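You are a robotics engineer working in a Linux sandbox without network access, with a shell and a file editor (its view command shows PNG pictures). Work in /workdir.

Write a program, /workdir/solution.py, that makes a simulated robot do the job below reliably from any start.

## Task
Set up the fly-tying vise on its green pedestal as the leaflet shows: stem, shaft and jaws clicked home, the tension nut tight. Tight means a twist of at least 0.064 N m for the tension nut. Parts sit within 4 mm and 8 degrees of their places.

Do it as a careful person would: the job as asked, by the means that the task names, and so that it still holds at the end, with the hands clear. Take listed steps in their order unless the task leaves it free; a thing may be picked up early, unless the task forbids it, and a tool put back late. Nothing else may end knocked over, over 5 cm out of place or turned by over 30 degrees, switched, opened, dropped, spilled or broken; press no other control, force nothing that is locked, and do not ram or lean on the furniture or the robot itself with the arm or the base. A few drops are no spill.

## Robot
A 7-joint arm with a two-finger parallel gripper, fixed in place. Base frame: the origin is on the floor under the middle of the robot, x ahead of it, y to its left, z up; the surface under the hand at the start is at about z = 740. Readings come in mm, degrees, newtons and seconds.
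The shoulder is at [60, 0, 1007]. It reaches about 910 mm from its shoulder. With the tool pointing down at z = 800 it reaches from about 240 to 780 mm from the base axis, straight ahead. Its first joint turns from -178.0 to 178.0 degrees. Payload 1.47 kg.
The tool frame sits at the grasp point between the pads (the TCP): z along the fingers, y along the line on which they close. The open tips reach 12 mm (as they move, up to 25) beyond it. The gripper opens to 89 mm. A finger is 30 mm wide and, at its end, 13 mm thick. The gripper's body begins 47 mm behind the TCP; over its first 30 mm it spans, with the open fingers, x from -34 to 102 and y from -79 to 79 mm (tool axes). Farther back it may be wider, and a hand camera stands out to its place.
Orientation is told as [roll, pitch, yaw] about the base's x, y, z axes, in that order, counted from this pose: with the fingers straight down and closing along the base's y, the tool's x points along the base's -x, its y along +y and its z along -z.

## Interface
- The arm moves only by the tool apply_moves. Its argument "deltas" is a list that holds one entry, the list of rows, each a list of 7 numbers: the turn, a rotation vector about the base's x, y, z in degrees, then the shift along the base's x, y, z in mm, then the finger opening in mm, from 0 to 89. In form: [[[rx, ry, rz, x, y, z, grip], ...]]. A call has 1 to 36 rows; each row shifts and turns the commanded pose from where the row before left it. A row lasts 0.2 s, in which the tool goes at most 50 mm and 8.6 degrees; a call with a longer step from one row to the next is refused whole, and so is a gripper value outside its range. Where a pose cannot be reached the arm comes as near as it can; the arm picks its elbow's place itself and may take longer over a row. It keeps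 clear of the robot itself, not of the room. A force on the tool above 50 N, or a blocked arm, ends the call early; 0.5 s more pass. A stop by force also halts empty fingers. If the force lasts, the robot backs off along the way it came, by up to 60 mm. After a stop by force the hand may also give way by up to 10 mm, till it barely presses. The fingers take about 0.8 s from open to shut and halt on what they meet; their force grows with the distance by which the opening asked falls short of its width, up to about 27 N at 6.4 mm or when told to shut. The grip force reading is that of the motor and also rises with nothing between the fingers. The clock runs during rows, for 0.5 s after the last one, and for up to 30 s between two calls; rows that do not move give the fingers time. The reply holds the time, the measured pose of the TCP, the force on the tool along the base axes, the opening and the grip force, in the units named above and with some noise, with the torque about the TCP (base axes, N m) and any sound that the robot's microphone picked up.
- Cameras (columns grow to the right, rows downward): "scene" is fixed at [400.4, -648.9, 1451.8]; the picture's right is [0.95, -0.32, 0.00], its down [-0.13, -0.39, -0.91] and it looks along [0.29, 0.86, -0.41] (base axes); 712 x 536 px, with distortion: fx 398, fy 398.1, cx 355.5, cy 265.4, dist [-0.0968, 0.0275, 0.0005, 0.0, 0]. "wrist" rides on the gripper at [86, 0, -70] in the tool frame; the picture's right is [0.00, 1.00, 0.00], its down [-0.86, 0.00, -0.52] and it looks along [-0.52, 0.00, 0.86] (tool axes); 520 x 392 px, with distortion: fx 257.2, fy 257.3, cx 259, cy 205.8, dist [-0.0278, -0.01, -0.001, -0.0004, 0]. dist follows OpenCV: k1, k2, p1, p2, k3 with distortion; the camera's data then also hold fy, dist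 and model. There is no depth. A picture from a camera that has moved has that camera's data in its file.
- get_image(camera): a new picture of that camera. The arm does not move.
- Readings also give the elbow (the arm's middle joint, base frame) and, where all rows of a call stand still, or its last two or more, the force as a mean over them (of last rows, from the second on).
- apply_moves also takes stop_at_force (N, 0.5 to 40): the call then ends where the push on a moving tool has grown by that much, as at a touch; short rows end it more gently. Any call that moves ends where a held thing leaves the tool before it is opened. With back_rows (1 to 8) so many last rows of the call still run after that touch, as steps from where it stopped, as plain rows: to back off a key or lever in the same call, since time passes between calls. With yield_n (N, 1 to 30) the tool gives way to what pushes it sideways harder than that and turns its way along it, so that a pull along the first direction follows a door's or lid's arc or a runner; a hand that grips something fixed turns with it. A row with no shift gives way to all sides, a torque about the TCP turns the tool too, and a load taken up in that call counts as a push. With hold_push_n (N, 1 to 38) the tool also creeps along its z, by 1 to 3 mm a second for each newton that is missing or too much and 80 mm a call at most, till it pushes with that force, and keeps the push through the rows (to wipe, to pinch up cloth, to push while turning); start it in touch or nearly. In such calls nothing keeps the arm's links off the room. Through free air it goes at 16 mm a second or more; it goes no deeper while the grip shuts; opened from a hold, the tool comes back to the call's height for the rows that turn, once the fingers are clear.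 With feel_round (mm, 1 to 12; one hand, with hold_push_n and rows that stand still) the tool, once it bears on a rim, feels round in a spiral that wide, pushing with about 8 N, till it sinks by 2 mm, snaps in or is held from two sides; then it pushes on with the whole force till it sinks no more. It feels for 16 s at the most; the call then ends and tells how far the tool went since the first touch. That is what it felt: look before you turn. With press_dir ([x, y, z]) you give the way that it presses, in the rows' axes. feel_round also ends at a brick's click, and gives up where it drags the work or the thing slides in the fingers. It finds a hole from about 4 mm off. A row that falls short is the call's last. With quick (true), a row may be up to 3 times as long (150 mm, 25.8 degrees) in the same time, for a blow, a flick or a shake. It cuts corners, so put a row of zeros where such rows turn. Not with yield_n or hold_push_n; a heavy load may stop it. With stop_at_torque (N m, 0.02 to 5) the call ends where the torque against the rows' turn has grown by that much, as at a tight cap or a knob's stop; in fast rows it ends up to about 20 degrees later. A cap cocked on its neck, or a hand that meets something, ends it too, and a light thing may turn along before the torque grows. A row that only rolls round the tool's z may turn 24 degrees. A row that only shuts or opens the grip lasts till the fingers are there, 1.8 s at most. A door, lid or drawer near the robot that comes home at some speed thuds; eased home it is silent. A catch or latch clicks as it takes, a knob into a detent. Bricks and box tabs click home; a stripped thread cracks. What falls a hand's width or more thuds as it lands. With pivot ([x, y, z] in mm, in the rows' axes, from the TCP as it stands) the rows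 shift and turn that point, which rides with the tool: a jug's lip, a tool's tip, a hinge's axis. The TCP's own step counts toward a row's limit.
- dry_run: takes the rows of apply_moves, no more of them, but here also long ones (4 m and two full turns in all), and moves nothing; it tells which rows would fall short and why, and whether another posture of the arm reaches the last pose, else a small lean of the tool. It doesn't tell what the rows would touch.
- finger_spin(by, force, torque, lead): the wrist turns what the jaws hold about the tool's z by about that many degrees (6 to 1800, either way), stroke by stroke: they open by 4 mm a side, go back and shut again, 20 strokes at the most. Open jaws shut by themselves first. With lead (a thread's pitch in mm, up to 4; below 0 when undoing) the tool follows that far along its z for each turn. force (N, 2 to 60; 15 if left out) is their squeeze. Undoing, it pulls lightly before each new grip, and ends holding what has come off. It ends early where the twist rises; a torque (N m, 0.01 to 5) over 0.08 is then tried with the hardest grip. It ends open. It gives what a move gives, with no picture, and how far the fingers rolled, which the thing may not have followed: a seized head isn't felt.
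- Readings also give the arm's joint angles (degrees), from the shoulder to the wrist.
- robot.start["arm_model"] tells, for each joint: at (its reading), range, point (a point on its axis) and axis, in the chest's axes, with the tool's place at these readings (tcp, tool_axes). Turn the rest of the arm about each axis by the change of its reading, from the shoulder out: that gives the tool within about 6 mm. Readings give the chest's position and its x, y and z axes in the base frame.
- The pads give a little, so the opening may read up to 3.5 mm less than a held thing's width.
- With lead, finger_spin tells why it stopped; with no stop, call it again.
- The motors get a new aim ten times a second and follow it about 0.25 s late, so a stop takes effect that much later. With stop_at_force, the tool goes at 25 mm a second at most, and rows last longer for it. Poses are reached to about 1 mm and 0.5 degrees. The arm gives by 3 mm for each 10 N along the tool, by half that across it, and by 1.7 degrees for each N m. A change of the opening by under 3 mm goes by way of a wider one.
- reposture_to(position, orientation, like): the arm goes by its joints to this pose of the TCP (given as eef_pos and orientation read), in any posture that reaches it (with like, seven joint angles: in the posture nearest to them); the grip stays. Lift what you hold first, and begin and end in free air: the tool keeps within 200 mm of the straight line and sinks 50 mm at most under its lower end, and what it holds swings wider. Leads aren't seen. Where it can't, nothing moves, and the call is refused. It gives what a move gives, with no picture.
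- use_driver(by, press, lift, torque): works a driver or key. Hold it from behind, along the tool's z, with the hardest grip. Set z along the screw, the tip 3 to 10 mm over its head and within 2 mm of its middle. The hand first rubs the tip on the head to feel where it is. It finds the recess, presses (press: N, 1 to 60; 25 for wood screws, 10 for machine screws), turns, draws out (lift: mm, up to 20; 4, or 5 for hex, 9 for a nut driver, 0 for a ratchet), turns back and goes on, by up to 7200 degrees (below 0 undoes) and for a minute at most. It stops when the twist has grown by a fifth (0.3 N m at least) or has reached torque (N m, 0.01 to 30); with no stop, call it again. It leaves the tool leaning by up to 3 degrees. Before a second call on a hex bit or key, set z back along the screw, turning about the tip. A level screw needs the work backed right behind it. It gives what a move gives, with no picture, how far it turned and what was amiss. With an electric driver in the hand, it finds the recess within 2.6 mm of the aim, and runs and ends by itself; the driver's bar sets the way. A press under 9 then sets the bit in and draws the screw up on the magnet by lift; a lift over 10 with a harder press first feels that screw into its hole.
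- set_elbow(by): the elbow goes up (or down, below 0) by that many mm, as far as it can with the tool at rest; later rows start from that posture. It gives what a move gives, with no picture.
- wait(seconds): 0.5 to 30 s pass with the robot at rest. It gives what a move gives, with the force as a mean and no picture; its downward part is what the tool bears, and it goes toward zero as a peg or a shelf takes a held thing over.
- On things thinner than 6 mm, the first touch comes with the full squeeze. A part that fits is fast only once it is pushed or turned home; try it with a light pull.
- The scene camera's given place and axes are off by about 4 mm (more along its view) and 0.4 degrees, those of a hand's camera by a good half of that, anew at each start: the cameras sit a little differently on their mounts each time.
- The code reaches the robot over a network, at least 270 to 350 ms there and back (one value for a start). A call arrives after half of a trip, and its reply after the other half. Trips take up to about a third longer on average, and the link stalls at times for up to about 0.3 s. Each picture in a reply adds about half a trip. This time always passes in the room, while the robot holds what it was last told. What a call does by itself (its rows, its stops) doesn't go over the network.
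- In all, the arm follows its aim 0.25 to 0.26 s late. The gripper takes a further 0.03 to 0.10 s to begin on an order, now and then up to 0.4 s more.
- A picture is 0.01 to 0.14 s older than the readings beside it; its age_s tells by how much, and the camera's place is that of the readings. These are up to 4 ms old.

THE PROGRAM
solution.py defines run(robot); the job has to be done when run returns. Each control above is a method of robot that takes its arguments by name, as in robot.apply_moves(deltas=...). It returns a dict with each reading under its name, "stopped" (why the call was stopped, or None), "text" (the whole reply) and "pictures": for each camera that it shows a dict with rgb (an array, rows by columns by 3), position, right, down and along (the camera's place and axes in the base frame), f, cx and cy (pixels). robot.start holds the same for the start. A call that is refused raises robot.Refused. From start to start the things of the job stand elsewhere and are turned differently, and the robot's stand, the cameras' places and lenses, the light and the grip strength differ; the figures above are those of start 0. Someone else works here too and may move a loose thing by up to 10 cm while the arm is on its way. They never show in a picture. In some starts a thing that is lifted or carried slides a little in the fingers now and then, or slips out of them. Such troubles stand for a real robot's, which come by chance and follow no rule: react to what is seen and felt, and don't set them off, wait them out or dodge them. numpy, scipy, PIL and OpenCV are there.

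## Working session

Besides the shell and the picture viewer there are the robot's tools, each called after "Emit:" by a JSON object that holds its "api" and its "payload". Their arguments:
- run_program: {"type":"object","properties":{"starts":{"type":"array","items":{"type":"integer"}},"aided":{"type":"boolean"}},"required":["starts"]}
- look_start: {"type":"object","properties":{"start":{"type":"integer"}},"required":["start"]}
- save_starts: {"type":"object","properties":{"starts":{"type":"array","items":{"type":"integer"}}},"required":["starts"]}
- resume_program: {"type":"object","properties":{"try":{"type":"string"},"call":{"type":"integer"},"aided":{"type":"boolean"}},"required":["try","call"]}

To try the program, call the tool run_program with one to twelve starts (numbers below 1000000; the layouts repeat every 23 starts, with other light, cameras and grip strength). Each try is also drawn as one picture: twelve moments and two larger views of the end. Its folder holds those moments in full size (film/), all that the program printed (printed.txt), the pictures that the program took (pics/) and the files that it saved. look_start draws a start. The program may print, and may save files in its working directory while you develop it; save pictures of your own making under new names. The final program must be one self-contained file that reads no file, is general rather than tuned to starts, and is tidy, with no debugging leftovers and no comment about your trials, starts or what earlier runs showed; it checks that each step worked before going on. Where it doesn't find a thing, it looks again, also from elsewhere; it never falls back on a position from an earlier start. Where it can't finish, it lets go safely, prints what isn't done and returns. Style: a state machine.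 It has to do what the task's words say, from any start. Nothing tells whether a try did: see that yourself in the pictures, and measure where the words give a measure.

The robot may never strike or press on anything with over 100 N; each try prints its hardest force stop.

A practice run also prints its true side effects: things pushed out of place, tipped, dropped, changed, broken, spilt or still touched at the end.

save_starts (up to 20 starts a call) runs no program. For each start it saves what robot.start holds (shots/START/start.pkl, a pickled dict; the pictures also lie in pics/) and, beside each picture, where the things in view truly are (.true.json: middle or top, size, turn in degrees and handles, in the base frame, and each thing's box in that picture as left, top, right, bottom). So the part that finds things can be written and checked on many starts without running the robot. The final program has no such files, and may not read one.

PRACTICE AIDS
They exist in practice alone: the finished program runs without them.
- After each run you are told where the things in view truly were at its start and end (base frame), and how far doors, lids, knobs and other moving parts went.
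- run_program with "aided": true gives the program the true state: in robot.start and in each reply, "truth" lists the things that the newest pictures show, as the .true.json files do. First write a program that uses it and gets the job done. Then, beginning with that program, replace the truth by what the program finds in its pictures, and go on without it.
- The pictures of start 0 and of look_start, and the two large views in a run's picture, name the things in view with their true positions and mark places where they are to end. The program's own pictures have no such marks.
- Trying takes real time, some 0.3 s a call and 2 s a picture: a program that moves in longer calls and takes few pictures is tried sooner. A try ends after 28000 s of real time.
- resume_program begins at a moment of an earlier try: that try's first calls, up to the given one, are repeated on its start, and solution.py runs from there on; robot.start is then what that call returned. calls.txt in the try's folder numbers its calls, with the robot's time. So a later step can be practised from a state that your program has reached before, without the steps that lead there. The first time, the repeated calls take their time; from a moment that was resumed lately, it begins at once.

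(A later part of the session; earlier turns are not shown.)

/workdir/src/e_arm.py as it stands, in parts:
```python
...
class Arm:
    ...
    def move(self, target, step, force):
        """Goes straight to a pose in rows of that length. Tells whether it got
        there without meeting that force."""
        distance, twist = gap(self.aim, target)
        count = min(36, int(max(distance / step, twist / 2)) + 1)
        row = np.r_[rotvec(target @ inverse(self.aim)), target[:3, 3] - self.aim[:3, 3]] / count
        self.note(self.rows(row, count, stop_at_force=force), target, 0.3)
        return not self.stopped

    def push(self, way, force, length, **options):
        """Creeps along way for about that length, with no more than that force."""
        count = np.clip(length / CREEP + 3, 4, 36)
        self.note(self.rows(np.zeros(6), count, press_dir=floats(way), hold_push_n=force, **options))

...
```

```bash
cd /workdir; for s in 3 2; do echo == $s; awk '/^> [0-9]* aim shaft/{p=1} p' runs/041_start$s/log.txt | grep -v "repos\|^> .* \(choose\|aim\|plan\|carry\|recover\)\|n: 1, grip\|wait\|measure pedestal" | sed 's/  */ /g; s/sum: \[0.0, 0.0, 0.0\], //; s/hold_push_n/push/; s/stop_at_force/saf/; s/, grip: 0.0//' | cut -c1-175 | head -34; done
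```

```text
== 3
 measure head 0.64 moved [ 0.1 -0.6 -0.1] [-0.1 0.2 -0.2] rel [-0.2 -0.2 -0.6] r[-0.5 -0.3 0.2] err [-0.2 -0.1 -0.7] 3
> 741 find shaft cpu 67
 close shaft 0.43 [745.2 107.8 784.9] r[ 0.5 -0.4 -48.5] moved [ 0.6 0.7 -0.6] tilt 1 err [ 0.3 -0.8 -0.1] 3
 plan fit g0.0 c0.3 lean 1/1 short 3 w 15.2 [-14. 0. -0.6] r[ 0. 180. 0.] 0s
> 750 take shaft cpu 68
 measure shaft 0.46 moved [-0.5 0.8 -0.4] [0.7 0.3 0.3] err [-0.2 0.2 -0.6] 1
 755 apply {saf: 4, sum: [0.5, 0.3, -45.0], n: 16, grip: 24.2} t 1270.7 [734.5, 118.6, 785.0] F [0.2, 0.4, 0.5] op 24.2 
 758 apply {saf: 8, sum: [0.0, 0.0, 45.0], n: 16} t 1277.2 [735.7, 118.8, 829.8] F [0.0, 0.4, -1.0] op 14.7 left -104.6 side [-285.4 104.9 90.7] 
 slid False true [ 2.5 0.4 -0.2] 0.56
> 764 put_on shaft cpu 69
 765 apply {push: 3, n: 36} t 1295.4 [511.7, 351.0, 918.2] F [0.8, 0.3, -0.2] op 14.7 left 28.8 side [-0.2 0.1 0.4] 
 766 apply {push: 3, n: 22} t 1300.7 [503.8, 325.6, 920.0] F [0.5, 1.4, 0.1] op 14.7 left 3.1 side [-0.6 0.2 -0.4] 
 767 apply {push: 3, n: 7} t 1302.9 [501.5, 323.7, 920.2] F [2.8, 2.6, -0.6] op 14.7 left -0.1 side [-0.3 0.1 -0.5] 
 768 apply {push: 4.5, n: 7} t 1305.2 [501.3, 323.7, 920.3] F [1.8, 3.8, -1.7] op 14.7 left -0.3 side [-0.2 0.1 -0.3] 
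 769 apply {push: 6, n: 7} t 1307.4 [501.1, 323.7, 920.4] F [3.5, 5.5, -2.3] op 14.7 left -0.6 side [ 0.3 -0.1 -0.1] 
 770 apply {push: 7.5, n: 7} t 1309.7 [501.1, 323.7, 920.6] F [3.4, 5.7, -1.4] op 14.7 left -0.2 side [ 0. -0. -0.6] 
 771 apply {push: 2.5, n: 7} t 1311.9 [504.8, 330.6, 920.4] F [-0.4, -0.6, 0.5] op 14.7 left 8.0 side [-0.5 0.2 0.4] 
! SETBACK 771 put_on shaft it does not click
 773 apply {saf: 5, sum: [24.7, 69.3, 0.1], n: 15} t 1317.0 [527.7, 399.7, 919.3] F [0.8, 0.0, -0.7] op 14.7 left 81.1 side [ 1.5 -0.5 -0.1] 
 measure bobbin cradle 0.46 moved [0. 0. 0.1] [ 0.1 -0. -0.2] rel [ 0.3 -0.2 -1.1] r[-0.7 -4.4 -0.1] err [ 1. -0.8 -2.5] 3
 measure sight arm 0.57 moved [0.1 0. 0. ] [-0. 0. -0.2] rel [-0. -0.8 0.6] r[-0.9 -3.8 -0. ] err [-1.3 -0.6 -0.3] 3
 measure head 0.68 moved [0.3 1.2 0. ] [-0.7 -0.4 -0.5] rel [-1.5 -0.4 -0.6] r[ 0.1 -0.9 -0.3] err [ 0. 0.5 -0.7] 3
 plan fit g0.0 c0.1 lean -1/1 short 3 w 15.2 [-14. 0. -0.6] r[ 0. 180. 0.] 0s
 slid False true [ 2.7 -0.1 -0.6] 0.50
> 798 put_on shaft cpu 71
 799 apply {push: 3, n: 36} t 1361.9 [505.1, 334.3, 920.1] F [0.1, 0.0, -1.7] op 14.7 left 10.9 side [-0.1 0. -1. ] 
 800 apply {push: 3, n: 9} t 1364.6 [500.2, 324.8, 919.3] F [0.1, 0.7, 0.3] op 14.7 left -0.3 side [-0.4 0.1 -0. ] 
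 801 apply {push: 3, n: 7} t 1366.9 [500.5, 323.5, 920.0] F [1.0, 2.7, -1.8] op 14.7 left -0.7 side [ 0.7 -0.3 -0.6] 
 802 apply {push: 4.5, n: 7} t 1369.2 [500.6, 323.4, 920.1] F [2.7, 3.6, -1.8] op 14.7 left -0.9 side [-0.1 0. -0.7] 
 803 apply {push: 6, n: 7} t 1371.4 [500.4, 323.4, 920.3] F [3.6, 5.8, -3.0] op 14.7 left -0.8 side [ 1. -0.4 -0.7] 
 804 apply {push: 7.5, n: 7} t 1373.6 [500.4, 323.3, 920.5] F [2.9, 6.1, -3.1] op 14.7 left -1.2 side [ 0.4 -0.2 -0.8] 
 805 apply {push: 2.5, n: 7} t 1375.8 [505.3, 334.3, 918.8] F [0.1, -0.1, -0.6] op 14.7 left 9.5 side [-0.5 0.2 0.1] 
! SETBACK 805 put_on shaft it does not click
 807 apply {saf: 5, sum: [24.6, 67.6, -0.9], n: 15} t 1381.0 [529.4, 400.3, 917.8] F [0.7, 0.4, -2.1] op 14.7 left 81.0 side [ 1.2 -0.4 0.4] 
== 2
 measure head 0.67 moved [-0.1 0.1 -0.4] [-0.3 -0.1 0.1] rel [-0.3 0.2 -0.4] r[-0.2 -0.7 0.1] err [-0.3 0.1 -0.5] 3
> 802 find shaft cpu 86
 close shaft 0.49 [ 498.6 -364.6 784.8] r[ 0.1 0. -101.9] moved [ 0.1 0.1 -1. ] tilt 0 err [-0.2 -1.4 -0.2] 3
 plan fit g0.0 c0.2 lean 0/1 short 3 w 15.2 [-14. 0. -0.6] r[ 0. 180. 0.] 0s
> 811 take shaft cpu 87
 measure shaft 0.56 moved [ 0.6 0.5 -0.4] [ 0.4 -0.2 -0.1] err [ 0.4 -0.8 -0.7] 1
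 816 apply {saf: 4, sum: [0.0, 0.1, -45.0], n: 15, grip: 24.2} t 1391.3 [501.5, -350.5, 784.8] F [-0.9, -0.4, 0.2] op 24.5 
 819 apply {saf: 8, sum: [0.0, 0.0, 45.0], n: 16} t 1397.1 [501.1, -352.6, 828.5] F [-0.2, -0.3, -0.2] op 14.9 left -315.2 side [26.9 4.1 92.9] 
 slid False true [ 1.2 -0. -0.5] 0.69
> 824 put_on shaft cpu 88
 825 apply {push: 3, n: 36} t 1413.6 [487.6, -19.3, 918.1] F [-0.5, -0.2, -0.5] op 14.9 left 14.7 side [-0.1 -0. 0.2] 
 826 apply {push: 3, n: 12} t 1416.9 [489.7, -34.1, 919.9] F [-0.3, 1.4, -1.3] op 14.9 left 0.2 side [-0.1 -0. -0.3] 
 827 apply {push: 3, n: 7} t 1419.1 [489.6, -34.2, 920.0] F [-0.6, 3.6, -1.1] op 14.9 left 0.4 side [-0.1 -0. -0.3] 
 828 apply {push: 4.5, n: 7} t 1421.4 [489.6, -34.2, 920.0] F [-0.6, 3.1, 0.4] op 14.9 left 0.4 side [-0.1 -0. -0.3] 
 829 apply {push: 6, n: 7} t 1423.6 [489.6, -34.3, 920.0] F [-1.3, 6.4, 0.0] op 14.9 left 0.3 side [-0.2 -0. -0.1] 
 830 apply {push: 7.5, n: 7} t 1425.8 [489.5, -34.4, 920.0] F [-0.7, 7.6, 0.2] op 14.9 left 0.3 side [-0.3 -0. -0.7] 
 831 apply {push: 2.5, n: 7} t 1428.1 [489.1, -24.1, 918.8] F [0.1, -1.0, 0.0] op 14.9 left 9.9 side [-0.1 -0. 0.1] 
! SETBACK 831 put_on shaft it does not click
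 833 apply {saf: 5, sum: [-8.0, 71.2, -0.7], n: 15} t 1433.2 [480.5, 47.1, 918.4] F [0.9, -0.2, -0.7] op 14.9 left 82.1 side [-0.3 -0.1 -1.2] 
 measure bobbin cradle 0.49 moved [ 0. -0. -0.] [-0. 0. 14.3] rel [ 0.3 -0.1 -0.8] r[ 1.1 -3.9 -0.4] err [-0.9 0.2 -1.5] 3
 measure sight arm 0.60 moved [ 0.1 -0. -0.1] [-0. 0. 0.1] rel [ 1.4 -0.7 1. ] r[-0.6 -4.2 0.3] err [-1.1 -1.4 -0.3] 3
 measure head 0.67 moved [ 0.3 -0.6 -0.1] [ 0.1 -0. 0.4] rel [ 0.4 0.5 -0.5] r[-0.2 -0.6 0.6] err [-0.3 0.4 -0.7] 3
 plan fit g0.0 c0.1 lean -1/1 short 3 w 15.2 [-14. 0. -0.6] r[ 0. 180. 0.] 0s
 slid False true [ 1.3 -0.2 -0.4] 0.64
> 858 put_on shaft cpu 90
 859 apply {push: 3, n: 36} t 1478.2 [488.8, -21.7, 917.6] F [0.6, -0.4, -0.2] op 14.9 left 12.4 side [-0.5 -0.1 -0.1] 
 860 apply {push: 3, n: 10} t 1481.0 [489.7, -34.3, 918.8] F [-1.4, 1.5, 0.4] op 14.9 left -0.6 side [-0.2 -0. 0.1] 
 861 apply {push: 3, n: 7} t 1483.3 [489.5, -34.3, 918.8] F [-0.2, 2.4, 0.0] op 14.9 left -0.3 side [-0.1 -0. -0. ] 
 862 apply {push: 4.5, n: 7} t 1485.5 [489.5, -34.4, 918.8] F [0.3, 4.5, -0.2] op 14.9 left -0.4 side [-0.3 -0. -0.5] 
 863 apply {push: 6, n: 7} t 1487.8 [489.7, -34.5, 918.8] F [-1.0, 6.8, 1.4] op 14.9 left -0.4 side [-0.4 -0.1 -0.3] 
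 864 apply {push: 7.5, n: 7} t 1490.0 [489.7, -34.5, 918.8] F [-2.3, 9.0, 1.4] op 14.9 left -0.4 side [-0.5 -0.1 -0.2] 
 865 apply {push: 2.5, n: 7} t 1492.2 [488.2, -23.5, 918.6] F [-0.1, 0.3, -0.7] op 14.9 left 10.3 side [-0.1 -0. -0.1] 
! SETBACK 865 put_on shaft it does not click
 867 apply {saf: 5, sum: [-8.8, 70.7, -0.8], n: 15} t 1497.4 [478.0, 47.0, 916.7] F [-0.4, 0.5, -0.6] op 14.9 left 81.6 side [0.8 0.1 0.9] 
```

```bash
cd /workdir && for s in 1 3 5 6; do echo == $s; awk '/put_on shaft/{b=""} {b=b"\n"$0} /let_go shaft/{print b}' runs/041_start$s/log.txt | grep "apply\|put_on" | sed 's/  */ /g; s/sum: \[0.0, 0.0, 0.0\], //; s/hold_push_n/push/; s/stop_at_force/saf/; s/, grip: 0.0//' | cut -c1-175 | tail -6; done; echo; grep -h "snap" runs/0[234]*/log.txt | sed 's/  */ /g; s/sum: \[0.0, 0.0, 0.0\], //; s/hold_push_n/push/; s/stop_at_force/saf/; s/, grip: 0.0//' | cut -c1-170 | tail -32; grep -h "measure shaft" runs/041_start[1356]/log.txt | grep rel | cut -c1-150
```

```text
== 1
 973 apply {saf: 3, sum: [-0.0, 0.0, -33.0], n: 23} t 1690.5 [204.9, 461.6, 782.0] F [-0.6, -0.3, 0.3] op 14.7 stopped in row 23: the force on the tool changed by as much as w
> 1043 put_on shaft cpu 85
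 1044 apply {push: 3, n: 36} t 1828.9 [574.7, 228.3, 918.4] F [1.1, -0.5, -0.5] op 14.9 left 12.1 side [ 0. -0. 0.1] 
 1045 apply {push: 3, n: 10} t 1831.7 [569.8, 218.8, 917.5] F [1.3, 1.9, -0.7] op 14.9 left 1.3 side [-0.4 0.2 -0. ] 
 1046 apply {push: 3, n: 7} t 1834.0 [569.4, 218.5, 917.3] F [2.9, 2.4, -0.6] op 14.9 left 0.8 side [-0.1 0.1 0.3] 
 1047 apply {push: 4.5, n: 7} t 1836.2 [569.3, 218.5, 917.4] F [2.7, 1.9, -0.9] op 14.9 left 0.9 side [ 0. -0. 0.3] heard: snap
== 3
 983 apply {saf: 3, sum: [0.0, -0.0, -33.0], n: 23} t 1701.2 [33.2, 628.6, 774.8] F [1.0, 0.5, 2.5] op 14.7 
> 1019 put_on shaft cpu 86
 1020 apply {push: 3, n: 36} t 1770.7 [504.4, 336.0, 918.9] F [-0.6, -0.1, 0.1] op 14.5 left 12.6 side [-0.3 0.1 -0.1] 
 1021 apply {push: 3, n: 10} t 1773.5 [500.8, 326.0, 919.3] F [0.9, 0.3, 0.3] op 14.5 left 2.2 side [-0. 0. -0.9] 
 1022 apply {push: 3, n: 7} t 1775.7 [500.1, 325.0, 918.9] F [2.4, 2.3, -0.9] op 14.5 left 1.1 side [-0.3 0.1 -0.8] 
 1023 apply {push: 4.5, n: 7} t 1778.0 [500.8, 323.4, 918.8] F [2.6, 3.6, 0.4] op 14.5 left 0.1 side [-0.6 0.2 -0.7] heard: snap
== 5
 836 apply {saf: 5, sum: [64.5, -31.1, -1.4], n: 15} t 1523.6 [525.8, 380.4, 918.1] F [0.8, -0.1, -1.4] op 14.7 left 81.9 side [ 0.2 0.4 -0.4] 
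 866 apply {saf: 3, sum: [0.0, -0.0, -33.0], n: 23} t 1575.4 [237.9, 540.1, 783.9] F [0.4, 0.1, 0.2] op 14.7 stopped in row 23: the force on the tool changed by as much as was
> 906 put_on shaft cpu 84
 907 apply {push: 3, n: 36} t 1653.3 [464.3, 409.2, 918.0] F [-0.1, -0.9, -1.3] op 14.9 left 12.1 side [ 0.1 0.3 -0.1] 
 908 apply {push: 3, n: 9} t 1656.0 [453.1, 415.1, 919.1] F [1.5, -0.7, -1.6] op 14.9 left -0.1 side [-0.2 -0.4 -0.9] 
 909 apply {push: 3, n: 7} t 1658.3 [452.5, 416.3, 918.7] F [2.8, -0.1, -1.2] op 14.9 left -1.0 side [ 0. 0. -0.4] heard: snap
== 6
! SETBACK 771 put_on shaft it does not click
 773 apply {saf: 5, sum: [-31.4, 63.1, -1.0], n: 15} t 1321.8 [490.5, 388.0, 918.3] F [-0.1, 0.3, -0.7] op 15.1 left 81.0 side [0.1 0. 0.4] 
 804 apply {saf: 3, sum: [-0.0, 0.0, -33.0], n: 23} t 1374.1 [214.2, 537.8, 785.5] F [0.3, 0.0, -0.4] op 15.1 stopped in row 23: the force on the tool changed by as much as wa
> 911 put_on shaft cpu 84
 912 apply {push: 3, n: 36} t 1577.7 [526.6, 317.0, 917.9] F [-0.1, 3.0, 0.4] op 14.8 left 0.7 side [-0.1 -0.1 0.5] 
 913 apply {push: 3, n: 7} t 1580.0 [526.6, 317.0, 917.8] F [-1.4, 3.2, 0.2] op 14.8 left 0.7 side [-0.1 -0.1 0.5] heard: snap

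482 apply {'press_dir': [-0.223984442994119, -0.9745927188680557, -4.032351493149412e-05], 'push': 3, 'feel_round': 3, 'sum': [0.0, 0.0, 0.0, 0.0, 0.0, 0.0], 'n': 8, 'gri
 325 apply {push: 6.0, n: 7} t 555.2 [489.9, 295.2, 893.2] F [-1.7, -0.9, 4.3] op 9.3 left 1.3 side [-0.2 -0.8 -0. ] heard: snap
 278 apply {push: 4, n: 21} t 466.3 [421.4, -31.2, 892.8] F [-1.3, -0.2, 2.3] op 9.3 left 0.5 side [-0.4 0. -0. ] heard: snap
 299 apply {push: 4, n: 21} t 531.9 [511.0, -44.7, 892.5] F [-0.7, 0.9, 2.8] op 9.0 left 0.3 side [ 0.3 -0.5 -0. ] heard: snap
 301 apply {push: 6.0, n: 7} t 540.6 [491.5, 294.1, 892.3] F [-2.3, -0.7, 4.7] op 9.2 left -0.1 side [-0.6 -0.4 -0. ] heard: snap
 711 apply {push: 3, feel_round: 2.5, n: 9} t 1248.4 [502.0, 326.4, 920.9] F [1.6, 4.1, -1.0] op 14.9 left -0.8 side [-0.3 0.1 -2.2] the tool went since the first touch: 
 1172 apply {push: 3, n: 17} t 2138.5 [511.1, 360.6, 912.6] F [2.6, 0.6, -0.4] op 18.0 left 2.2 side [-0.2 0.1 1.4] heard: snap
 2128 repos t 3788.1 [508.2, 372.6, 961.8] F [-0.5, 0.0, -0.9] op 88.5 heard: snap
 2134 repos t 3795.7 [498.7, 298.0, 922.0] F [8.9, 4.9, 7.0] op 87.5 heard: snap FORCE
 2190 repos t 3876.1 [478.4, 351.2, 945.3] F [4.2, -1.8, 3.1] op 88.3 heard: snap FORCE
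 299 apply {push: 4, n: 22} t 517.3 [552.9, 193.0, 892.1] F [-1.3, -1.4, 3.5] op 9.2 left -1.0 side [0. 0.4 0. ] heard: snap
 1047 apply {push: 4.5, n: 7} t 1836.2 [569.3, 218.5, 917.4] F [2.7, 1.9, -0.9] op 14.9 left 0.9 side [ 0. -0. 0.3] heard: snap
 383 apply {push: 4, n: 21} t 631.5 [489.1, -26.2, 891.6] F [-2.3, 0.4, 5.0] op 9.1 left -0.5 side [-1. -0.7 0. ] heard: snap
 335 apply {push: 4, n: 21} t 592.7 [492.7, -63.9, 891.0] F [0.4, -1.1, 3.4] op 9.0 left -0.5 side [ 0.2 -0. -0. ] heard: snap
 338 apply {push: 6.0, n: 7} t 586.0 [490.2, 295.2, 891.6] F [-3.1, -1.1, 5.3] op 9.3 left -0.6 side [-0.6 -0.3 -0. ] heard: snap
 1023 apply {push: 4.5, n: 7} t 1778.0 [500.8, 323.4, 918.8] F [2.6, 3.6, 0.4] op 14.5 left 0.1 side [-0.6 0.2 -0.7] heard: snap
 1317 apply {push: 3, n: 5} t 2397.4 [511.9, 359.6, 912.9] F [1.7, 1.2, -3.6] op 18.0 left 1.8 side [-0.5 0.2 0.8] heard: snap
 296 apply {push: 4, n: 22} t 539.2 [425.8, 429.8, 891.5] F [-0.4, -0.7, 2.4] op 9.1 left -0.1 side [ 0.7 -0.4 0. ] heard: snap
 909 apply {push: 3, n: 7} t 1658.3 [452.5, 416.3, 918.7] F [2.8, -0.1, -1.2] op 14.9 left -1.0 side [ 0. 0. -0.4] heard: snap
 255 apply {push: 4, n: 21} t 429.8 [541.0, 290.2, 892.6] F [-0.4, -1.0, 3.4] op 9.0 left 0.9 side [-1. -0. 0.] heard: snap
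 913 apply {push: 3, n: 7} t 1580.0 [526.6, 317.0, 917.8] F [-1.4, 3.2, 0.2] op 14.8 left 0.7 side [-0.1 -0.1 0.5] heard: snap
 measure shaft 0.53 moved [0.8 2.3 0.4] [-0.5 -0.3  3. ] rel [-2.6 -1.1 -0.2] r[ 1.6 -0.9  3.3] err [-0.1 -0.5 -0. ] 3
 measure shaft 0.47 moved [2.  1.3 0.6] [0.6 0.5 0.4] rel [-1.3  0.5 -0.1] r[-0.5 -0.5  0.9] err [-0.3 -0.7 -0. ] 3
 measure shaft 0.44 moved [-1.5 -1.  -0.3] [ 1.2  1.5 -0.9] rel [-0.5  0.6 -0.2] r[-1.7  0.8 -0.3] err [-0.4  0.2 -0.3] 3
 measure shaft 0.41 moved [ 1.7  1.9 -0.3] [0.4 0.3 4.3] rel [-1.3 -1.6 -0.6] r[-0.8 -1.   3.7] err [-0.8  0.2 -0.5] 3
 measure shaft 0.43 moved [-1.6  2.6  0.1] [-1.4  0.1  0.7] rel [-2.6 -0.2  0. ] r[-1.  -1.5  1.4] err [ 0.5 -1.1  0.2] 3
```

```bash
cd /workdir && cat > dev/v.sh <<'E'
#!/bin/sh
# v.sh dir pattern [lines]: log from the first line matching pattern, terse
awk -v pat="$2" '$0 ~ pat {p=1} p' /workdir/runs/$1/log.txt | grep -v "repos.* op [0-9.]* $\|^> .* \(choose\|aim\|plan\|carry\|recover\|take\|find\|let_go\) \|n: 1, grip\|wait\|measure pedestal 0.[5-9]" | sed 's/  */ /g; s/sum: \[0.0, 0.0, 0.0\], //; s/hold_push_n/push/; s/stop_at_force/saf/; s/, grip: 0.0//; s/the tool went since the first touch/went/; s/the commanded pose is now the measured one//; s/the force on the tool changed by as much as was asked/touch/; s/it sank and bears again, or is held from two sides/sank/; s/ t [0-9.]* / /; s/apply //' | cut -c1-${W:-185} | head -${3:-30}
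E
chmod +x dev/v.sh; dev/v.sh 041_start5 "aim washer" 52; echo; dev/v.sh 041_start6 "aim washer" 40
```

```text
 measure head 0.58 moved [-0.3 1.3 -0.1] [-0.3 -0.7 4. ] rel [ 0.2 -0.4 -0.3] r[-0.6 0.1 3.5] err [ 0.7 -0.4 -0.4] 3
 close washer 0.52 [589.8 297.4 748. ] r[ 0. -0. -2.6] moved [0.4 2.9 0. ] tilt 0 err [-0.2 0.4 -0. ] 3
 plan park g0.6 c0.8 lean 5/5 short 0 w 19.6 [-11.8 0. 27.5] r[ -0. -175. -0.] 2s
 measure washer 0.59 moved [ 0.5 -0. -0.2] [0. 0.1 0. ] err [ 0.3 0.4 -0.2] 1
 966 {saf: 4, sum: [2.9, -1.9, -39.8], n: 14, grip: 28.6} [598.9, 291.0, 780.2] F [-0.6, -0.5, 0.9] op 28.7 
 967 {saf: 2, sum: [0.4, -0.2, -8.3], n: 12, grip: 28.6} [598.4, 293.8, 774.5] F [0.2, -1.1, 1.8] op 28.7 stopped in row 12: touch; the commanded pose now lies on the row's line, as far
! SETBACK 968 take washer the fingers closed to 0.0 mm instead of 19.6
 971 {saf: 8, sum: [-3.2, 1.4, 46.0], n: 10, grip: 9.0} [595.3, 293.4, 819.8] F [0.1, 0.0, 1.0] op 8.2 
 measure pedestal 0.49 moved [ 0.3 0.7 -0. ] [-0. -0. 0.4] err [ 0.9 -0.2 -0.2] 3
 measure pedestal 0.49 moved [ 0.3 0.7 -0. ] [-0. -0. 0.4] err [ 0.9 -0.2 -0.2] 3
 measure bobbin cradle 0.45 moved [-0. 0.1 -0. ] [ 0. -0.1 0.1] rel [0.4 1.1 0.3] r[ 1. -4.6 0.6] err [ 0.8 -0.9 -1.4] 3
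 measure sight arm 0.49 moved [-0. 0.1 -0.1] [0. 0. 0.1] rel [0.4 0.5 1.2] r[-0.5 -4.1 0.4] err [0. 0.2 0.1] 3
 measure head 0.56 moved [-0.3 -0.4 -0.3] [ 0.1 0.4 -0.2] rel [ 0.3 0.2 -0.6] r[-0.5 -0.2 3.3] err [ 0.6 -0.4 -0.7] 3
 close washer 0.27 [568.1 295.9 756.9] r[ 86.5 -49.6 94. ] moved [-20.7 -3.2 7.1] tilt 85 err [ 10.1 -25.8 15.1] 3
> 1004 hunt washer cpu 92
 hunt ['washer'] ['[559.2 319.8 739. ] r[-2.5 -0.5 5.9]']
 close washer 0.45 [559.6 318.6 740. ] r[-0. -0. -8.4] moved [ 0.4 -1.3 1. ] tilt 0 err [ 0.6 -1.4 -0. ] 3
 plan park g0.9 c1.2 lean 25/25 short 0 w 19.6 [ 2.7 0. 29.4] r[ 0. 155. 0.] 2s
 measure washer 0.49 moved [ 0.3 0.6 -0.4] [-0.2 -0.3 0. ] err [ 0.8 -0.8 -0.4] 1
 1041 {saf: 4, sum: [-13.3, 10.5, -36.3], n: 14, grip: 28.6} [558.5, 318.8, 774.1] F [1.1, 0.2, 0.3] op 28.2 
 1042 {saf: 2, sum: [-1.7, 1.3, -6.9], n: 11, grip: 28.6} [558.1, 319.8, 768.8] F [0.0, 0.0, 0.9] op 28.2 stopped in row 11: touch; the commanded pose now lies on the row's line, as far
 1045 {saf: 8, sum: [0.0, 0.0, 45.0], n: 16} [557.2, 318.5, 814.0] F [-0.8, -0.2, -0.5] op 20.1 
 slid False true [-0.6 -0.4 1.2] 0.51
> 1049 lay_down washer cpu 98
 1050 {saf: 3, sum: [-0.0, 0.0, -33.0], n: 23} [451.7, 177.7, 769.8] F [0.3, 0.8, 0.8] op 20.1 stopped in row 23: touch; the commanded pose now lies on the row's line, as far along as t
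 1052 {saf: 8, sum: [18.4, -5.0, 40.8], n: 9, grip: 28.6} [469.7, 173.0, 811.0] F [-0.5, 0.6, -0.2] op 28.7 
 measure head 0.58 moved [-0.1 0.2 0.5] [-0. -0.3 -0.1] rel [ 0.5 0. -0.1] r[-0.6 0.1 3.2] err [ 0.5 -0.2 -0.2] 3
 close washer 0.41 [453.3 177.5 740. ] r[ -0. 0. 171.] moved [-0.6 0.4 -0. ] tilt 0 err [ 0.3 -0.5 -0. ] 3
 plan fit g0.0 c0.3 lean 0/90 short 0 w 19.6 [ 0. 0. 26.4] r[ 0. 180. 0.] 0s
 measure washer 0.46 moved [-0.4 0.5 -0.5] [-0. 0. -0.] err [-0.1 -0. -0.5] 1
 1080 {saf: 4, sum: [0.0, -0.0, -40.0], n: 14, grip: 28.6} [454.0, 177.0, 770.9] F [0.0, 0.3, 0.2] op 28.1 
 1081 {saf: 2, sum: [0.0, -0.0, -8.4], n: 13, grip: 28.6} [455.0, 177.4, 765.0] F [-0.6, -0.7, 0.8] op 28.1 stopped in row 13: touch; the commanded pose now lies on the row's line, as f
 1084 {saf: 8, sum: [0.0, 0.0, 45.0], n: 16} [453.3, 178.8, 810.4] F [0.4, 0.2, 0.1] op 19.6 left -132.6 side [ 83.4 206.2 135. ] 
 slid True true [1.9 0.5 0.5] 0.41 -> 0.62 [ 1.8 0. -0. ] [ 0. -21. 0.]
 plan park g0.0 c0.1 lean -1/21 short 7 w 19.6 [ 7.5 0. 23.2] r[ -0. -159. -0.] 0s
 slid False true [ 1.6 -0.1 1.8] 0.72
> 1097 lay_down washer cpu 101
 1098 {saf: 3, sum: [0.0, 0.0, -23.0], n: 16} [224.2, 495.9, 777.8] F [1.3, 0.4, 0.0] op 19.6 
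 1100 {saf: 8, sum: [-2.7, -15.9, 42.0], n: 9, grip: 28.6} [220.6, 479.6, 822.6] F [1.0, 0.3, 0.2] op 28.5 
 measure head 0.55 moved [ 0.1 -0.5 -0.1] [ 0.5 -0.4 -0. ] rel [ 0.2 0.5 -0.2] r[-1.2 0.2 3.2] err [ 0.6 -0.7 -0.3] 3
 close washer 0.60 [225.8 506. 748. ] r[ -0. 0. -99.6] moved [ 0.1 2.5 -0. ] tilt 0 err [-0.2 0. -0. ] 3
 plan fit g0.0 c0.3 lean 0/90 short 0 w 19.6 [ 0. 0. 26.4] r[ 0. 180. 0.] 0s
 measure washer 0.56 moved [ 0.2 0.7 -0.8] [-0.1 0.1 0. ] err [ 0. 0.7 -0.8] 1
 1122 {saf: 4, sum: [-0.0, -0.0, -40.0], n: 14, grip: 28.6} [225.1, 506.1, 780.2] F [-0.7, -0.3, 0.0] op 28.4 
 1123 {saf: 2, sum: [-0.0, -0.0, -8.4], n: 13, grip: 28.6} [226.8, 505.8, 773.9] F [-0.1, -0.2, 0.0] op 28.4 stopped in row 13: touch; the commanded pose now lies on the row's line, as 
 1126 {saf: 8, sum: [0.0, 0.0, 45.0], n: 16} [223.4, 505.5, 817.6] F [-0.7, -0.2, -0.2] op 19.9 left 202.3 side [ 1.2 4.3 127.7] 
 slid False true [ 0.3 -0.2 0.1] 0.56
> 1131 put_on washer cpu 102
 1132 {push: 3, n: 23} [389.4, 443.9, 918.7] F [-3.0, 0.9, 1.0] op 19.9 left -0.4 side [-0. -0. 0.7] 
 1133 {push: 1, n: 4} [389.1, 443.5, 918.7] F [-0.8, 1.1, -0.2] op 19.9 left 0.3 side [0. 0.1 0.4] 
 1135 {saf: 8, sum: [-41.7, 16.9, -0.0], n: 9, grip: 28.6} [347.5, 460.6, 919.5] F [-0.9, -0.5, 0.0] op 28.7 
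> 1135 check washer cpu 102

 measure head 0.66 moved [0.1 0. 0.1] [-0.1 -0.2 0.9] rel [0.4 0.4 0.1] r[-0.2 -0.5 1.6] err [ 0.7 -0.4 -0. ] 3
 close washer 0.40 [286.7 242.5 740. ] r[-0. -0. 26.8] moved [-1.6 1.2 0.2] tilt 0 err [ 0.7 0.5 -0. ] 3
 plan fit g0.0 c0.5 lean 0/89 short 0 w 19.6 [ 0. 0. 26.4] r[ 0. 180. 0.] 0s
 measure washer 0.47 moved [-0.1 0.1 -0.1] [-0.1 -0. -0. ] err [ 0.6 0.6 -0.1] 1
 965 {saf: 4, sum: [0.0, -0.0, -40.0], n: 14, grip: 28.6} [286.5, 243.0, 771.1] F [0.3, 0.2, -0.4] op 28.6 
 966 {saf: 2, sum: [0.0, -0.0, -8.4], n: 13, grip: 28.6} [286.2, 242.3, 764.9] F [0.2, 0.2, 0.6] op 28.6 stopped in row 12: touch; the commanded pose now lies on the row's line, as far 
 969 {saf: 8, sum: [0.0, 0.0, 45.0], n: 16} [286.4, 242.3, 809.1] F [-0.5, -0.3, 0.1] op 19.9 left -92.3 side [216.9 116.5 135.4] 
 slid False true [-0.8 0.4 1.4] 0.53
> 978 put_on washer cpu 87
 979 {push: 3, n: 23} [558.0, 254.9, 920.0] F [1.9, -3.5, 0.8] op 19.9 left 0.4 side [ 0. 0. -0.2] 
 980 {push: 1, n: 4} [558.3, 255.0, 920.0] F [0.2, -0.9, 0.2] op 19.9 left 0.8 side [-0.1 -0. 0.6] 
 982 {saf: 8, sum: [21.0, -39.8, 0.4], n: 10, grip: 28.6} [580.3, 215.4, 920.2] F [-0.9, 0.3, -0.3] op 28.3 
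> 982 check washer cpu 87
 measure washer 0.55 moved [ 0.3 0.2 -0.3] [-0.3 -0.1 -0.6] rel [ 0.4 1.1 -0.1] r[-0.2 -0.8 1. ] err [0.5 0.2 0.9] 3
 measure head 0.61 moved [ 0.1 -0.1 0.1] [-0. 0.2 0.1] rel [0.5 0.4 0.2] r[-0.4 -0.4 1.6] err [ 0.6 -0.4 0. ] 3
 close crank 0.55 [464.4 159.9 746.3] r[ -0. -0. -166.9] moved [-1.2 1.6 -0.8] tilt 0 err [-0.4 0.2 0.3] 3
 plan fit g0.0 c0.2 lean 0/90 short 0 w 17.8 [ 0. 0. 21.7] r[ 0. 180. 0.] 0s
 measure crank 0.66 moved [ 0.2 -0.4 -0.8] [ 0.1 0.2 -0.5] err [-0.3 0.1 -0.4] 1
 1040 {saf: 4, sum: [-0.0, -0.0, -45.0], n: 15, grip: 26.8} [466.2, 159.4, 768.0] F [-0.3, -0.3, -0.3] op 26.7 
 1043 {saf: 8, sum: [0.0, 0.0, 45.0], n: 16} [464.9, 159.8, 812.7] F [-1.1, 0.0, -0.1] op 18.1 left 55.8 side [111.5 59.9 129.6] 
 slid False true [ 1.1 -0.1 0.4] 0.69
> 1051 put_on crank cpu 90
 1052 {push: 3, n: 20} [560.3, 250.4, 919.1] F [1.8, -1.7, 0.1] op 18.1 left 0.9 side [-0.4 -0.2 0.3] 
 1053 {push: 3, n: 4} [560.3, 250.4, 919.1] F [2.3, -2.0, -0.4] op 18.1 left 0.9 side [-0.1 -0.1 0.6] 
 1054 {push: 1, n: 4} [560.4, 250.3, 919.1] F [-0.2, -0.4, 0.3] op 18.1 left 0.4 side [-0. -0. 0.5] 
 1056 {saf: 8, sum: [20.9, -39.8, 0.2], n: 10, grip: 26.8} [581.7, 210.2, 919.3] F [0.0, -0.2, 0.0] op 26.4 heard: thud
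> 1056 check crank cpu 90
 measure crank 0.25 moved [-3.2 7.2 3.9] [3.5 5.8 1.7] rel [-7.4 1.3 4.3] r[-3.9 5.3 3.3] err [-27.5 115. 199.7] 3
 measure crank 0.18 moved [-5.6 8.9 -7.4] [12.4 8.8 5.3] rel [-9.9 -0.1 -7. ] r[-2.5 14.6 6.9] err [-28.1 112.2 187.6] 6
! SETBACK 1094 check crank it is not on the vise
 measure bobbin cradle 0.51 moved [-0. -0. -0.] [-0. -0. -0.5] rel [ 0.5 0.5 -0.5] r[-0.5 -3.8 0.3] err [-0.3 1.1 -1.1] 3
 measure sight arm 0.57 moved [ 0. -0.1 -0.1] [-0. 0. -0.] rel [0.4 0.4 1.1] r[-0.2 -4.4 0.9] err [-1. -0.4 -0.2] 3
 measure head 0.61 moved [ 0.3 0.2 -0.2] [ 0.2 -0.4 -0.2] rel [0.4 0.7 0. ] r[ 0.1 -0.5 1.4] err [ 0.2 -0. -0.1] 3
> 1113 hunt crank cpu 94
 hunt ['crank'] ['[554.4 177.3 751.6] r[ 0.5 -1.2 -34.6]']
 close crank 0.55 [554.1 176.4 753.4] r[ -1.3 -1. -34.9] moved [-0.3 -1.1 2. ] tilt 2 err [ 0.4 -0.6 0.1] 3
 plan fit g0.0 c0.5 lean 2/90 short 0 w 17.8 [ 0. 0. 21.7] r[ 0. 180. 0.] 0s
 measure crank 0.56 moved [ 0.3 0.6 -0.8] [0.2 0.1 0.4] err [ 0.7 0.2 -0.8] 1
 1145 {saf: 4, sum: [0.4, -1.1, -40.0], n: 14, grip: 26.8} [553.7, 177.1, 777.8] F [0.2, -0.5, -0.2] op 27.3 
 1146 {saf: 2, sum: [0.0, -0.1, -9.1], n: 13, grip: 26.8} [553.8, 177.0, 773.9] F [0.0, 0.7, 1.0] op 27.3 stopped in row 12: touch; the commanded pose now lies on the row's line, as far
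```

```bash
cd /workdir/runs/041_start6 && ls f09[3-9]* f10* | tr '\n' ' '; grep -h "heard" log.txt | sed 's/  */ /g' | cut -c1-60,130-260 | head -20; sed -n '/> 911 put_on shaft/,/aim washer/p' log.txt | grep -v "repos.* op [0-9.]* $" | sed 's/  */ /g' | cut -c1-200; python - <<'E'
import cv2,glob,numpy as np
fs=[glob.glob(p)[0] for p in ('f09*check_shaft*','f10*check_washer*','f107*check_crank*','f108*check_crank*') if glob.glob(p)]
print(fs)
cv2.imwrite('/tmp/v.png',np.vstack([cv2.imread(f)[:,:900] for f in fs]))
E
```

```text
f0941_check_shaft.jpg f0951_aim_head.jpg f0961_find_washer.jpg f0964_take_washer.jpg f0977_held_washer.jpg f1016_check_washer.jpg f1023_aim_head.jpg f1036_find_crank.jpg f1039_take_crank.jpg f1050_held_crank.jpg f1087_check_crank.jpg f1094_check_crank.jpg  255 apply {hold_push_n: 4, sum: [0.0, 0.0, 0.0], n: 21, gri 0.9 side [-1. -0. 0.] heard: snap
 913 apply {hold_push_n: 3, sum: [0.0, 0.0, 0.0], n: 7, grip 0.7 side [-0.1 -0.1 0.5] heard: snap
 914 apply {hold_push_n: 1, sum: [0.0, 0.0, 0.0], n: 4, grip 0.5 side [-0.1 -0. 0.5] heard: pop
 1056 apply {stop_at_force: 8, sum: [20.9, -39.8, 0.2], n: 16.4 heard: thud
 1159 apply {sum: [0.0, 0.0, 0.0], n: 1, grip: 26.8} t 1974.
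 1315 apply {sum: [0.0, 0.0, 0.0], n: 1, grip: 26.8} t 2227.
 1542 apply {sum: [0.0, 0.0, 0.0], n: 1, grip: 26.8} t 2591.
 1760 apply {sum: [0.0, 0.0, 0.0], n: 1, grip: 26.8} t 2941.
> 911 put_on shaft cpu 84
 912 apply {hold_push_n: 3, sum: [0.0, 0.0, 0.0], n: 36, grip: 0.0} t 1577.7 [526.6, 317.0, 917.9] F [-0.1, 3.0, 0.4] op 14.8 left 0.7 side [-0.1 -0.1 0.5] 
 913 apply {hold_push_n: 3, sum: [0.0, 0.0, 0.0], n: 7, grip: 0.0} t 1580.0 [526.6, 317.0, 917.8] F [-1.4, 3.2, 0.2] op 14.8 left 0.7 side [-0.1 -0.1 0.5] heard: snap
> 913 let_go shaft cpu 84
 914 apply {hold_push_n: 1, sum: [0.0, 0.0, 0.0], n: 4, grip: 0.0} t 1581.6 [526.3, 317.3, 917.7] F [0.2, 2.0, -0.2] op 14.8 left 0.5 side [-0.1 -0. 0.5] heard: pop
 915 apply {sum: [0.0, 0.0, 0.0], n: 1, grip: 24.2} t 1583.8 [526.5, 317.0, 917.7] F [0.5, -1.1, 0.1] op 24.5 
 916 apply {stop_at_force: 8, sum: [0.0, 0.2, 45.0], n: 10, grip: 24.2} t 1586.6 [526.1, 317.2, 963.3] F [-0.8, 0.1, -0.6] op 24.1 
> 916 choose shaft cpu 84
> 916 check shaft cpu 84
 920 apply {sum: [0.0, 0.0, 0.0], n: 1, grip: 89.0} t 1592.4 [476.9, 346.9, 917.0] F [-0.8, 0.0, 0.3] op 88.9 
 measure pedestal 0.57 moved [-0.2 -0.5 -0. ] [ 0. -0. 0.4] err [-0.7 -0.1 -0.2] 3
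 measure shaft 0.43 moved [-1.6 2.6 0.1] [-1.4 0.1 0.7] rel [-2.6 -0.2 0. ] r[-1. -1.5 1.4] err [ 0.5 -1.1 0.2] 3
> 941 choose shaft cpu 85
> 941 aim washer cpu 85
['f0941_check_shaft.jpg', 'f1016_check_washer.jpg', 'f1087_check_crank.jpg']
```

View /tmp/v.png

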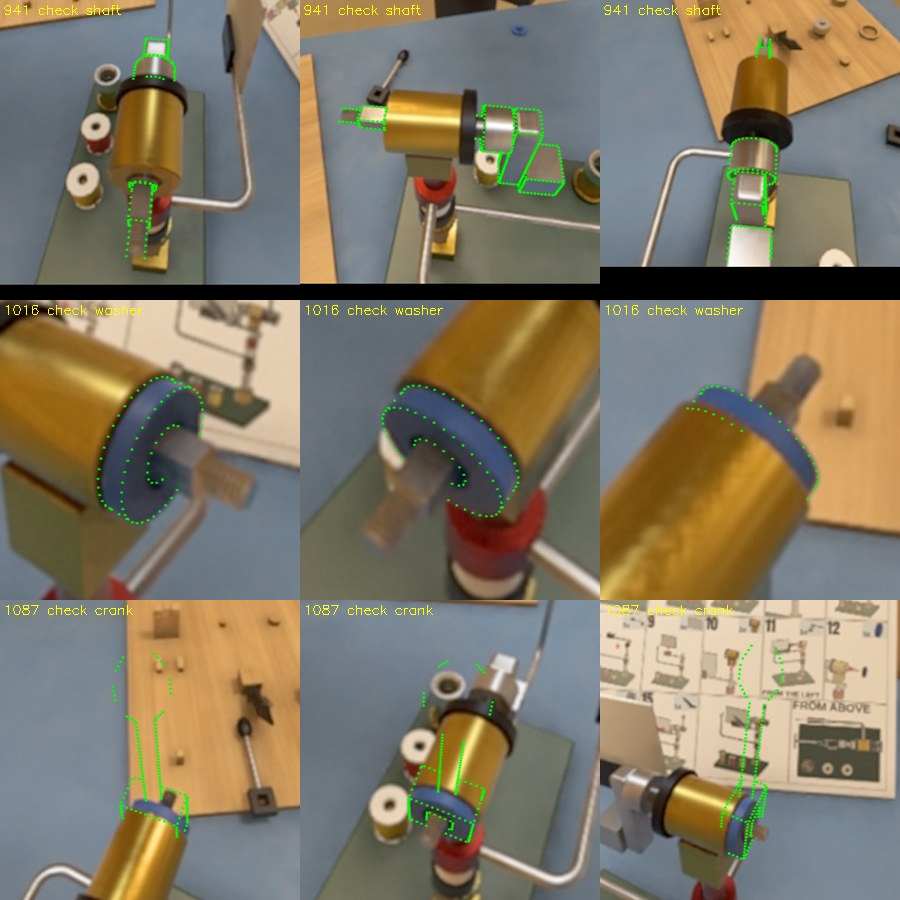

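```bash
cd /workdir && dev/v.sh 041_start1 "aim tension nut" 44; grep -c . runs/041_start1/log.txt; grep "heard" runs/041_start1/log.txt | sed 's/  */ /g' | cut -c1-20,100-220 | head
```

```text
 measure head 0.72 moved [-0. -0.1 0.3] [ 0.2 0.2 -0.2] rel [-0.3 0.3 -0.4] r[-0.4 -0.3 2.7] err [-0.3 0.2 -0.5] 3
 close tension nut 0.69 [596.1 22.5 755.6] r[ -0. 0. -44.2] moved [ 0.4 -1.1 -0.8] tilt 0 err [ 0.1 0.5 -0.4] 3
 plan fit g0.5 c0.8 lean 0/90 short 0 w 21.3 [ 0. 0. 28.2] r[ 0. 180. 0.] 0s
 measure tension nut 0.71 moved [ 0.5 0.3 -0.2] [-0.1 0.1 -0. ] err [ 0.6 0.8 -0.6] 1
 1245 {saf: 4, sum: [-0.0, 0.0, -45.0], n: 15, grip: 30.3} [596.0, 22.3, 783.2] F [0.1, -0.7, 0.1] op 30.3 
 1248 {saf: 8, sum: [0.0, 0.0, 45.0], n: 16} [597.1, 21.6, 827.6] F [-0.1, -0.6, 0.6] op 20.3 left 93.4 side [-108.1 67.1 119.4] 
 slid False true [0.6 0.1 0.3] 0.80
> 1257 put_on tension nut cpu 95
 1258 {push: 3, n: 8} [522.7, 144.3, 919.9] F [-1.1, 0.8, 0.2] op 20.3 left 1.1 side [-0.3 0.2 0.2] 
> 1258 tighten tension nut cpu 95
 1259 finge {by: 540, force: 15, torque: 0.15, lead: 1} [523.7, 145.6, 920.3] F [-0.2, -0.3, -0.4] op 31.6 fingers rolled: 540.0 | strokes: 5
 1261 finge {by: 540, force: 15, torque: 0.15, lead: 1} [523.9, 145.0, 919.8] F [0.3, 1.1, -1.0] op 32.8 fingers rolled: 540.0 | strokes: 5
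 1263 finge {by: 540, force: 15, torque: 0.15, lead: 1} [523.1, 146.4, 919.2] F [-0.1, -0.9, -0.3] op 31.3 fingers rolled: 540.0 | strokes: 5
 1265 finge {by: 540, force: 15, torque: 0.15, lead: 1} [523.5, 145.9, 920.5] F [-0.4, 0.4, -0.1] op 31.3 fingers rolled: 540.0 | strokes: 5
 1267 finge {by: 540, force: 15, torque: 0.15, lead: 1} [524.1, 146.5, 919.7] F [0.8, -0.4, -0.2] op 31.3 fingers rolled: 540.0 | strokes: 5
 1269 finge {by: 540, force: 15, torque: 0.15, lead: 1} [523.0, 146.4, 921.1] F [0.5, 0.3, -0.2] op 31.3 fingers rolled: 540.0 | strokes: 5
 1271 finge {by: 540, force: 15, torque: 0.15, lead: 1} [524.6, 146.1, 920.3] F [0.1, 0.3, 0.0] op 31.3 fingers rolled: 540.0 | strokes: 5
 1273 {saf: 8, sum: [-23.5, -38.3, 0.2], n: 10, grip: 31.3} [502.1, 108.7, 919.6] F [-0.4, -0.3, 0.0] op 31.3 
> 1273 check tension nut cpu 96
 1282 repos [577.7, 257.9, 974.9] F [3.7, -0.9, 13.7] op 33.1 FORCE
 measure tension nut 0.64 moved [-3.1 -5.2 -0.9] [ 0.4 -0.4 -6.2] rel [ 5.7 2. -1.1] r[-0.3 0.3 -3.5] err [ 0.3 0.2 -0.2] 3
> 1306 regrip tension nut cpu 97
 1316 {saf: 4, sum: [23.4, 38.4, -0.2], n: 16, grip: 30.3} [519.4, 139.9, 918.7] F [-0.1, -1.1, -0.2] op 30.0 
> 1318 put_on tension nut cpu 98
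 1319 {push: 3, n: 4} [520.2, 141.9, 919.7] F [-2.1, -1.7, 1.5] op 22.1 left 5.1 side [-0. 0. 0.3] 
> 1319 tighten tension nut cpu 98
 1320 finge {by: 540, force: 15, torque: 0.15, lead: 1} [520.7, 138.8, 920.5] F [-0.2, 0.7, 0.2] op 33.6 fingers rolled: 540.0 | strokes: 5
 1322 finge {by: 540, force: 15, torque: 0.15, lead: 1} [520.4, 139.2, 921.1] F [-0.2, 0.1, 0.5] op 31.4 fingers rolled: 540.0 | strokes: 5
 1324 finge {by: 540, force: 15, torque: 0.15, lead: 1} [521.1, 140.3, 919.9] F [1.2, -0.5, 0.3] op 31.4 fingers rolled: 540.0 | strokes: 5
 1326 finge {by: 540, force: 15, torque: 0.15, lead: 1} [522.4, 140.1, 920.6] F [-0.2, -0.6, -0.3] op 31.4 fingers rolled: 540.0 | strokes: 5
 1328 finge {by: 540, force: 15, torque: 0.15, lead: 1} [522.4, 140.9, 920.0] F [0.0, 0.6, -0.6] op 31.4 fingers rolled: 540.0 | strokes: 5
 1330 finge {by: 540, force: 15, torque: 0.15, lead: 1} [521.7, 141.9, 920.4] F [0.5, 0.6, 0.6] op 31.4 fingers rolled: 540.0 | strokes: 5
 1332 finge {by: 540, force: 15, torque: 0.15, lead: 1} [522.0, 140.5, 920.5] F [0.0, 0.6, -0.3] op 31.4 fingers rolled: 540.0 | strokes: 5
 1334 {saf: 8, sum: [-23.4, -38.4, 0.2], n: 10, grip: 31.4} [498.9, 104.4, 919.9] F [-0.4, -0.4, -0.3] op 31.4 
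> 1334 check tension nut cpu 98
 measure pedestal 0.44 moved [ 0.9 -6.8 -0. ] [-0. -0. -2.] err [-3.1 1.4 -0.2] 3
 measure tension nut 0.75 moved [ 1. -0.8 -0.1] [ 0.5 -0.3 2.4] rel [-0.4 2.9 -0.4] r[-0.4 0.3 5. ] err [ 0.4 -0.3 0.6] 3
> 1380 regrip tension nut cpu 100
 1392 {saf: 4, sum: [27.3, 35.8, -0.2], n: 16, grip: 30.3} [519.4, 142.5, 919.7] F [0.4, 0.9, -0.8] op 30.4 
> 1394 put_on tension nut cpu 100
> 1394 tighten tension nut cpu 100
 1395 finge {by: 540, force: 15, torque: 0.15, lead: 1} [516.1, 141.3, 920.1] F [-0.4, 0.1, -0.7] op 31.6 fingers rolled: 540.0 | strokes: 4
 1396 repos [516.1, 141.3, 920.1] F [0.3, -0.3, -0.4] op 31.6 ELBOW 209 [-48. 51. 35. 141. -73. -66. 168.]
! SETBACK 1396 tighten tension nut the arm took another posture
2116
 299 apply {hold_pus [-1.3, -1.4, 3.5] op 9.2 left -1.0 side [0. 0.4 0. ] heard: snap
 1047 apply {hold_pu] F [2.7, 1.9, -0.9] op 14.9 left 0.9 side [ 0. -0. 0.3] heard: snap
 1048 apply {hold_puF [0.8, -0.1, -0.7] op 14.9 left 1.4 side [-0.3 0.2 0.3] heard: pop
 1652 repos t 3727.7
 1653 apply {stop_at920.5] F [-0.4, -0.9, -0.8] op 31.7 heard: thud
```

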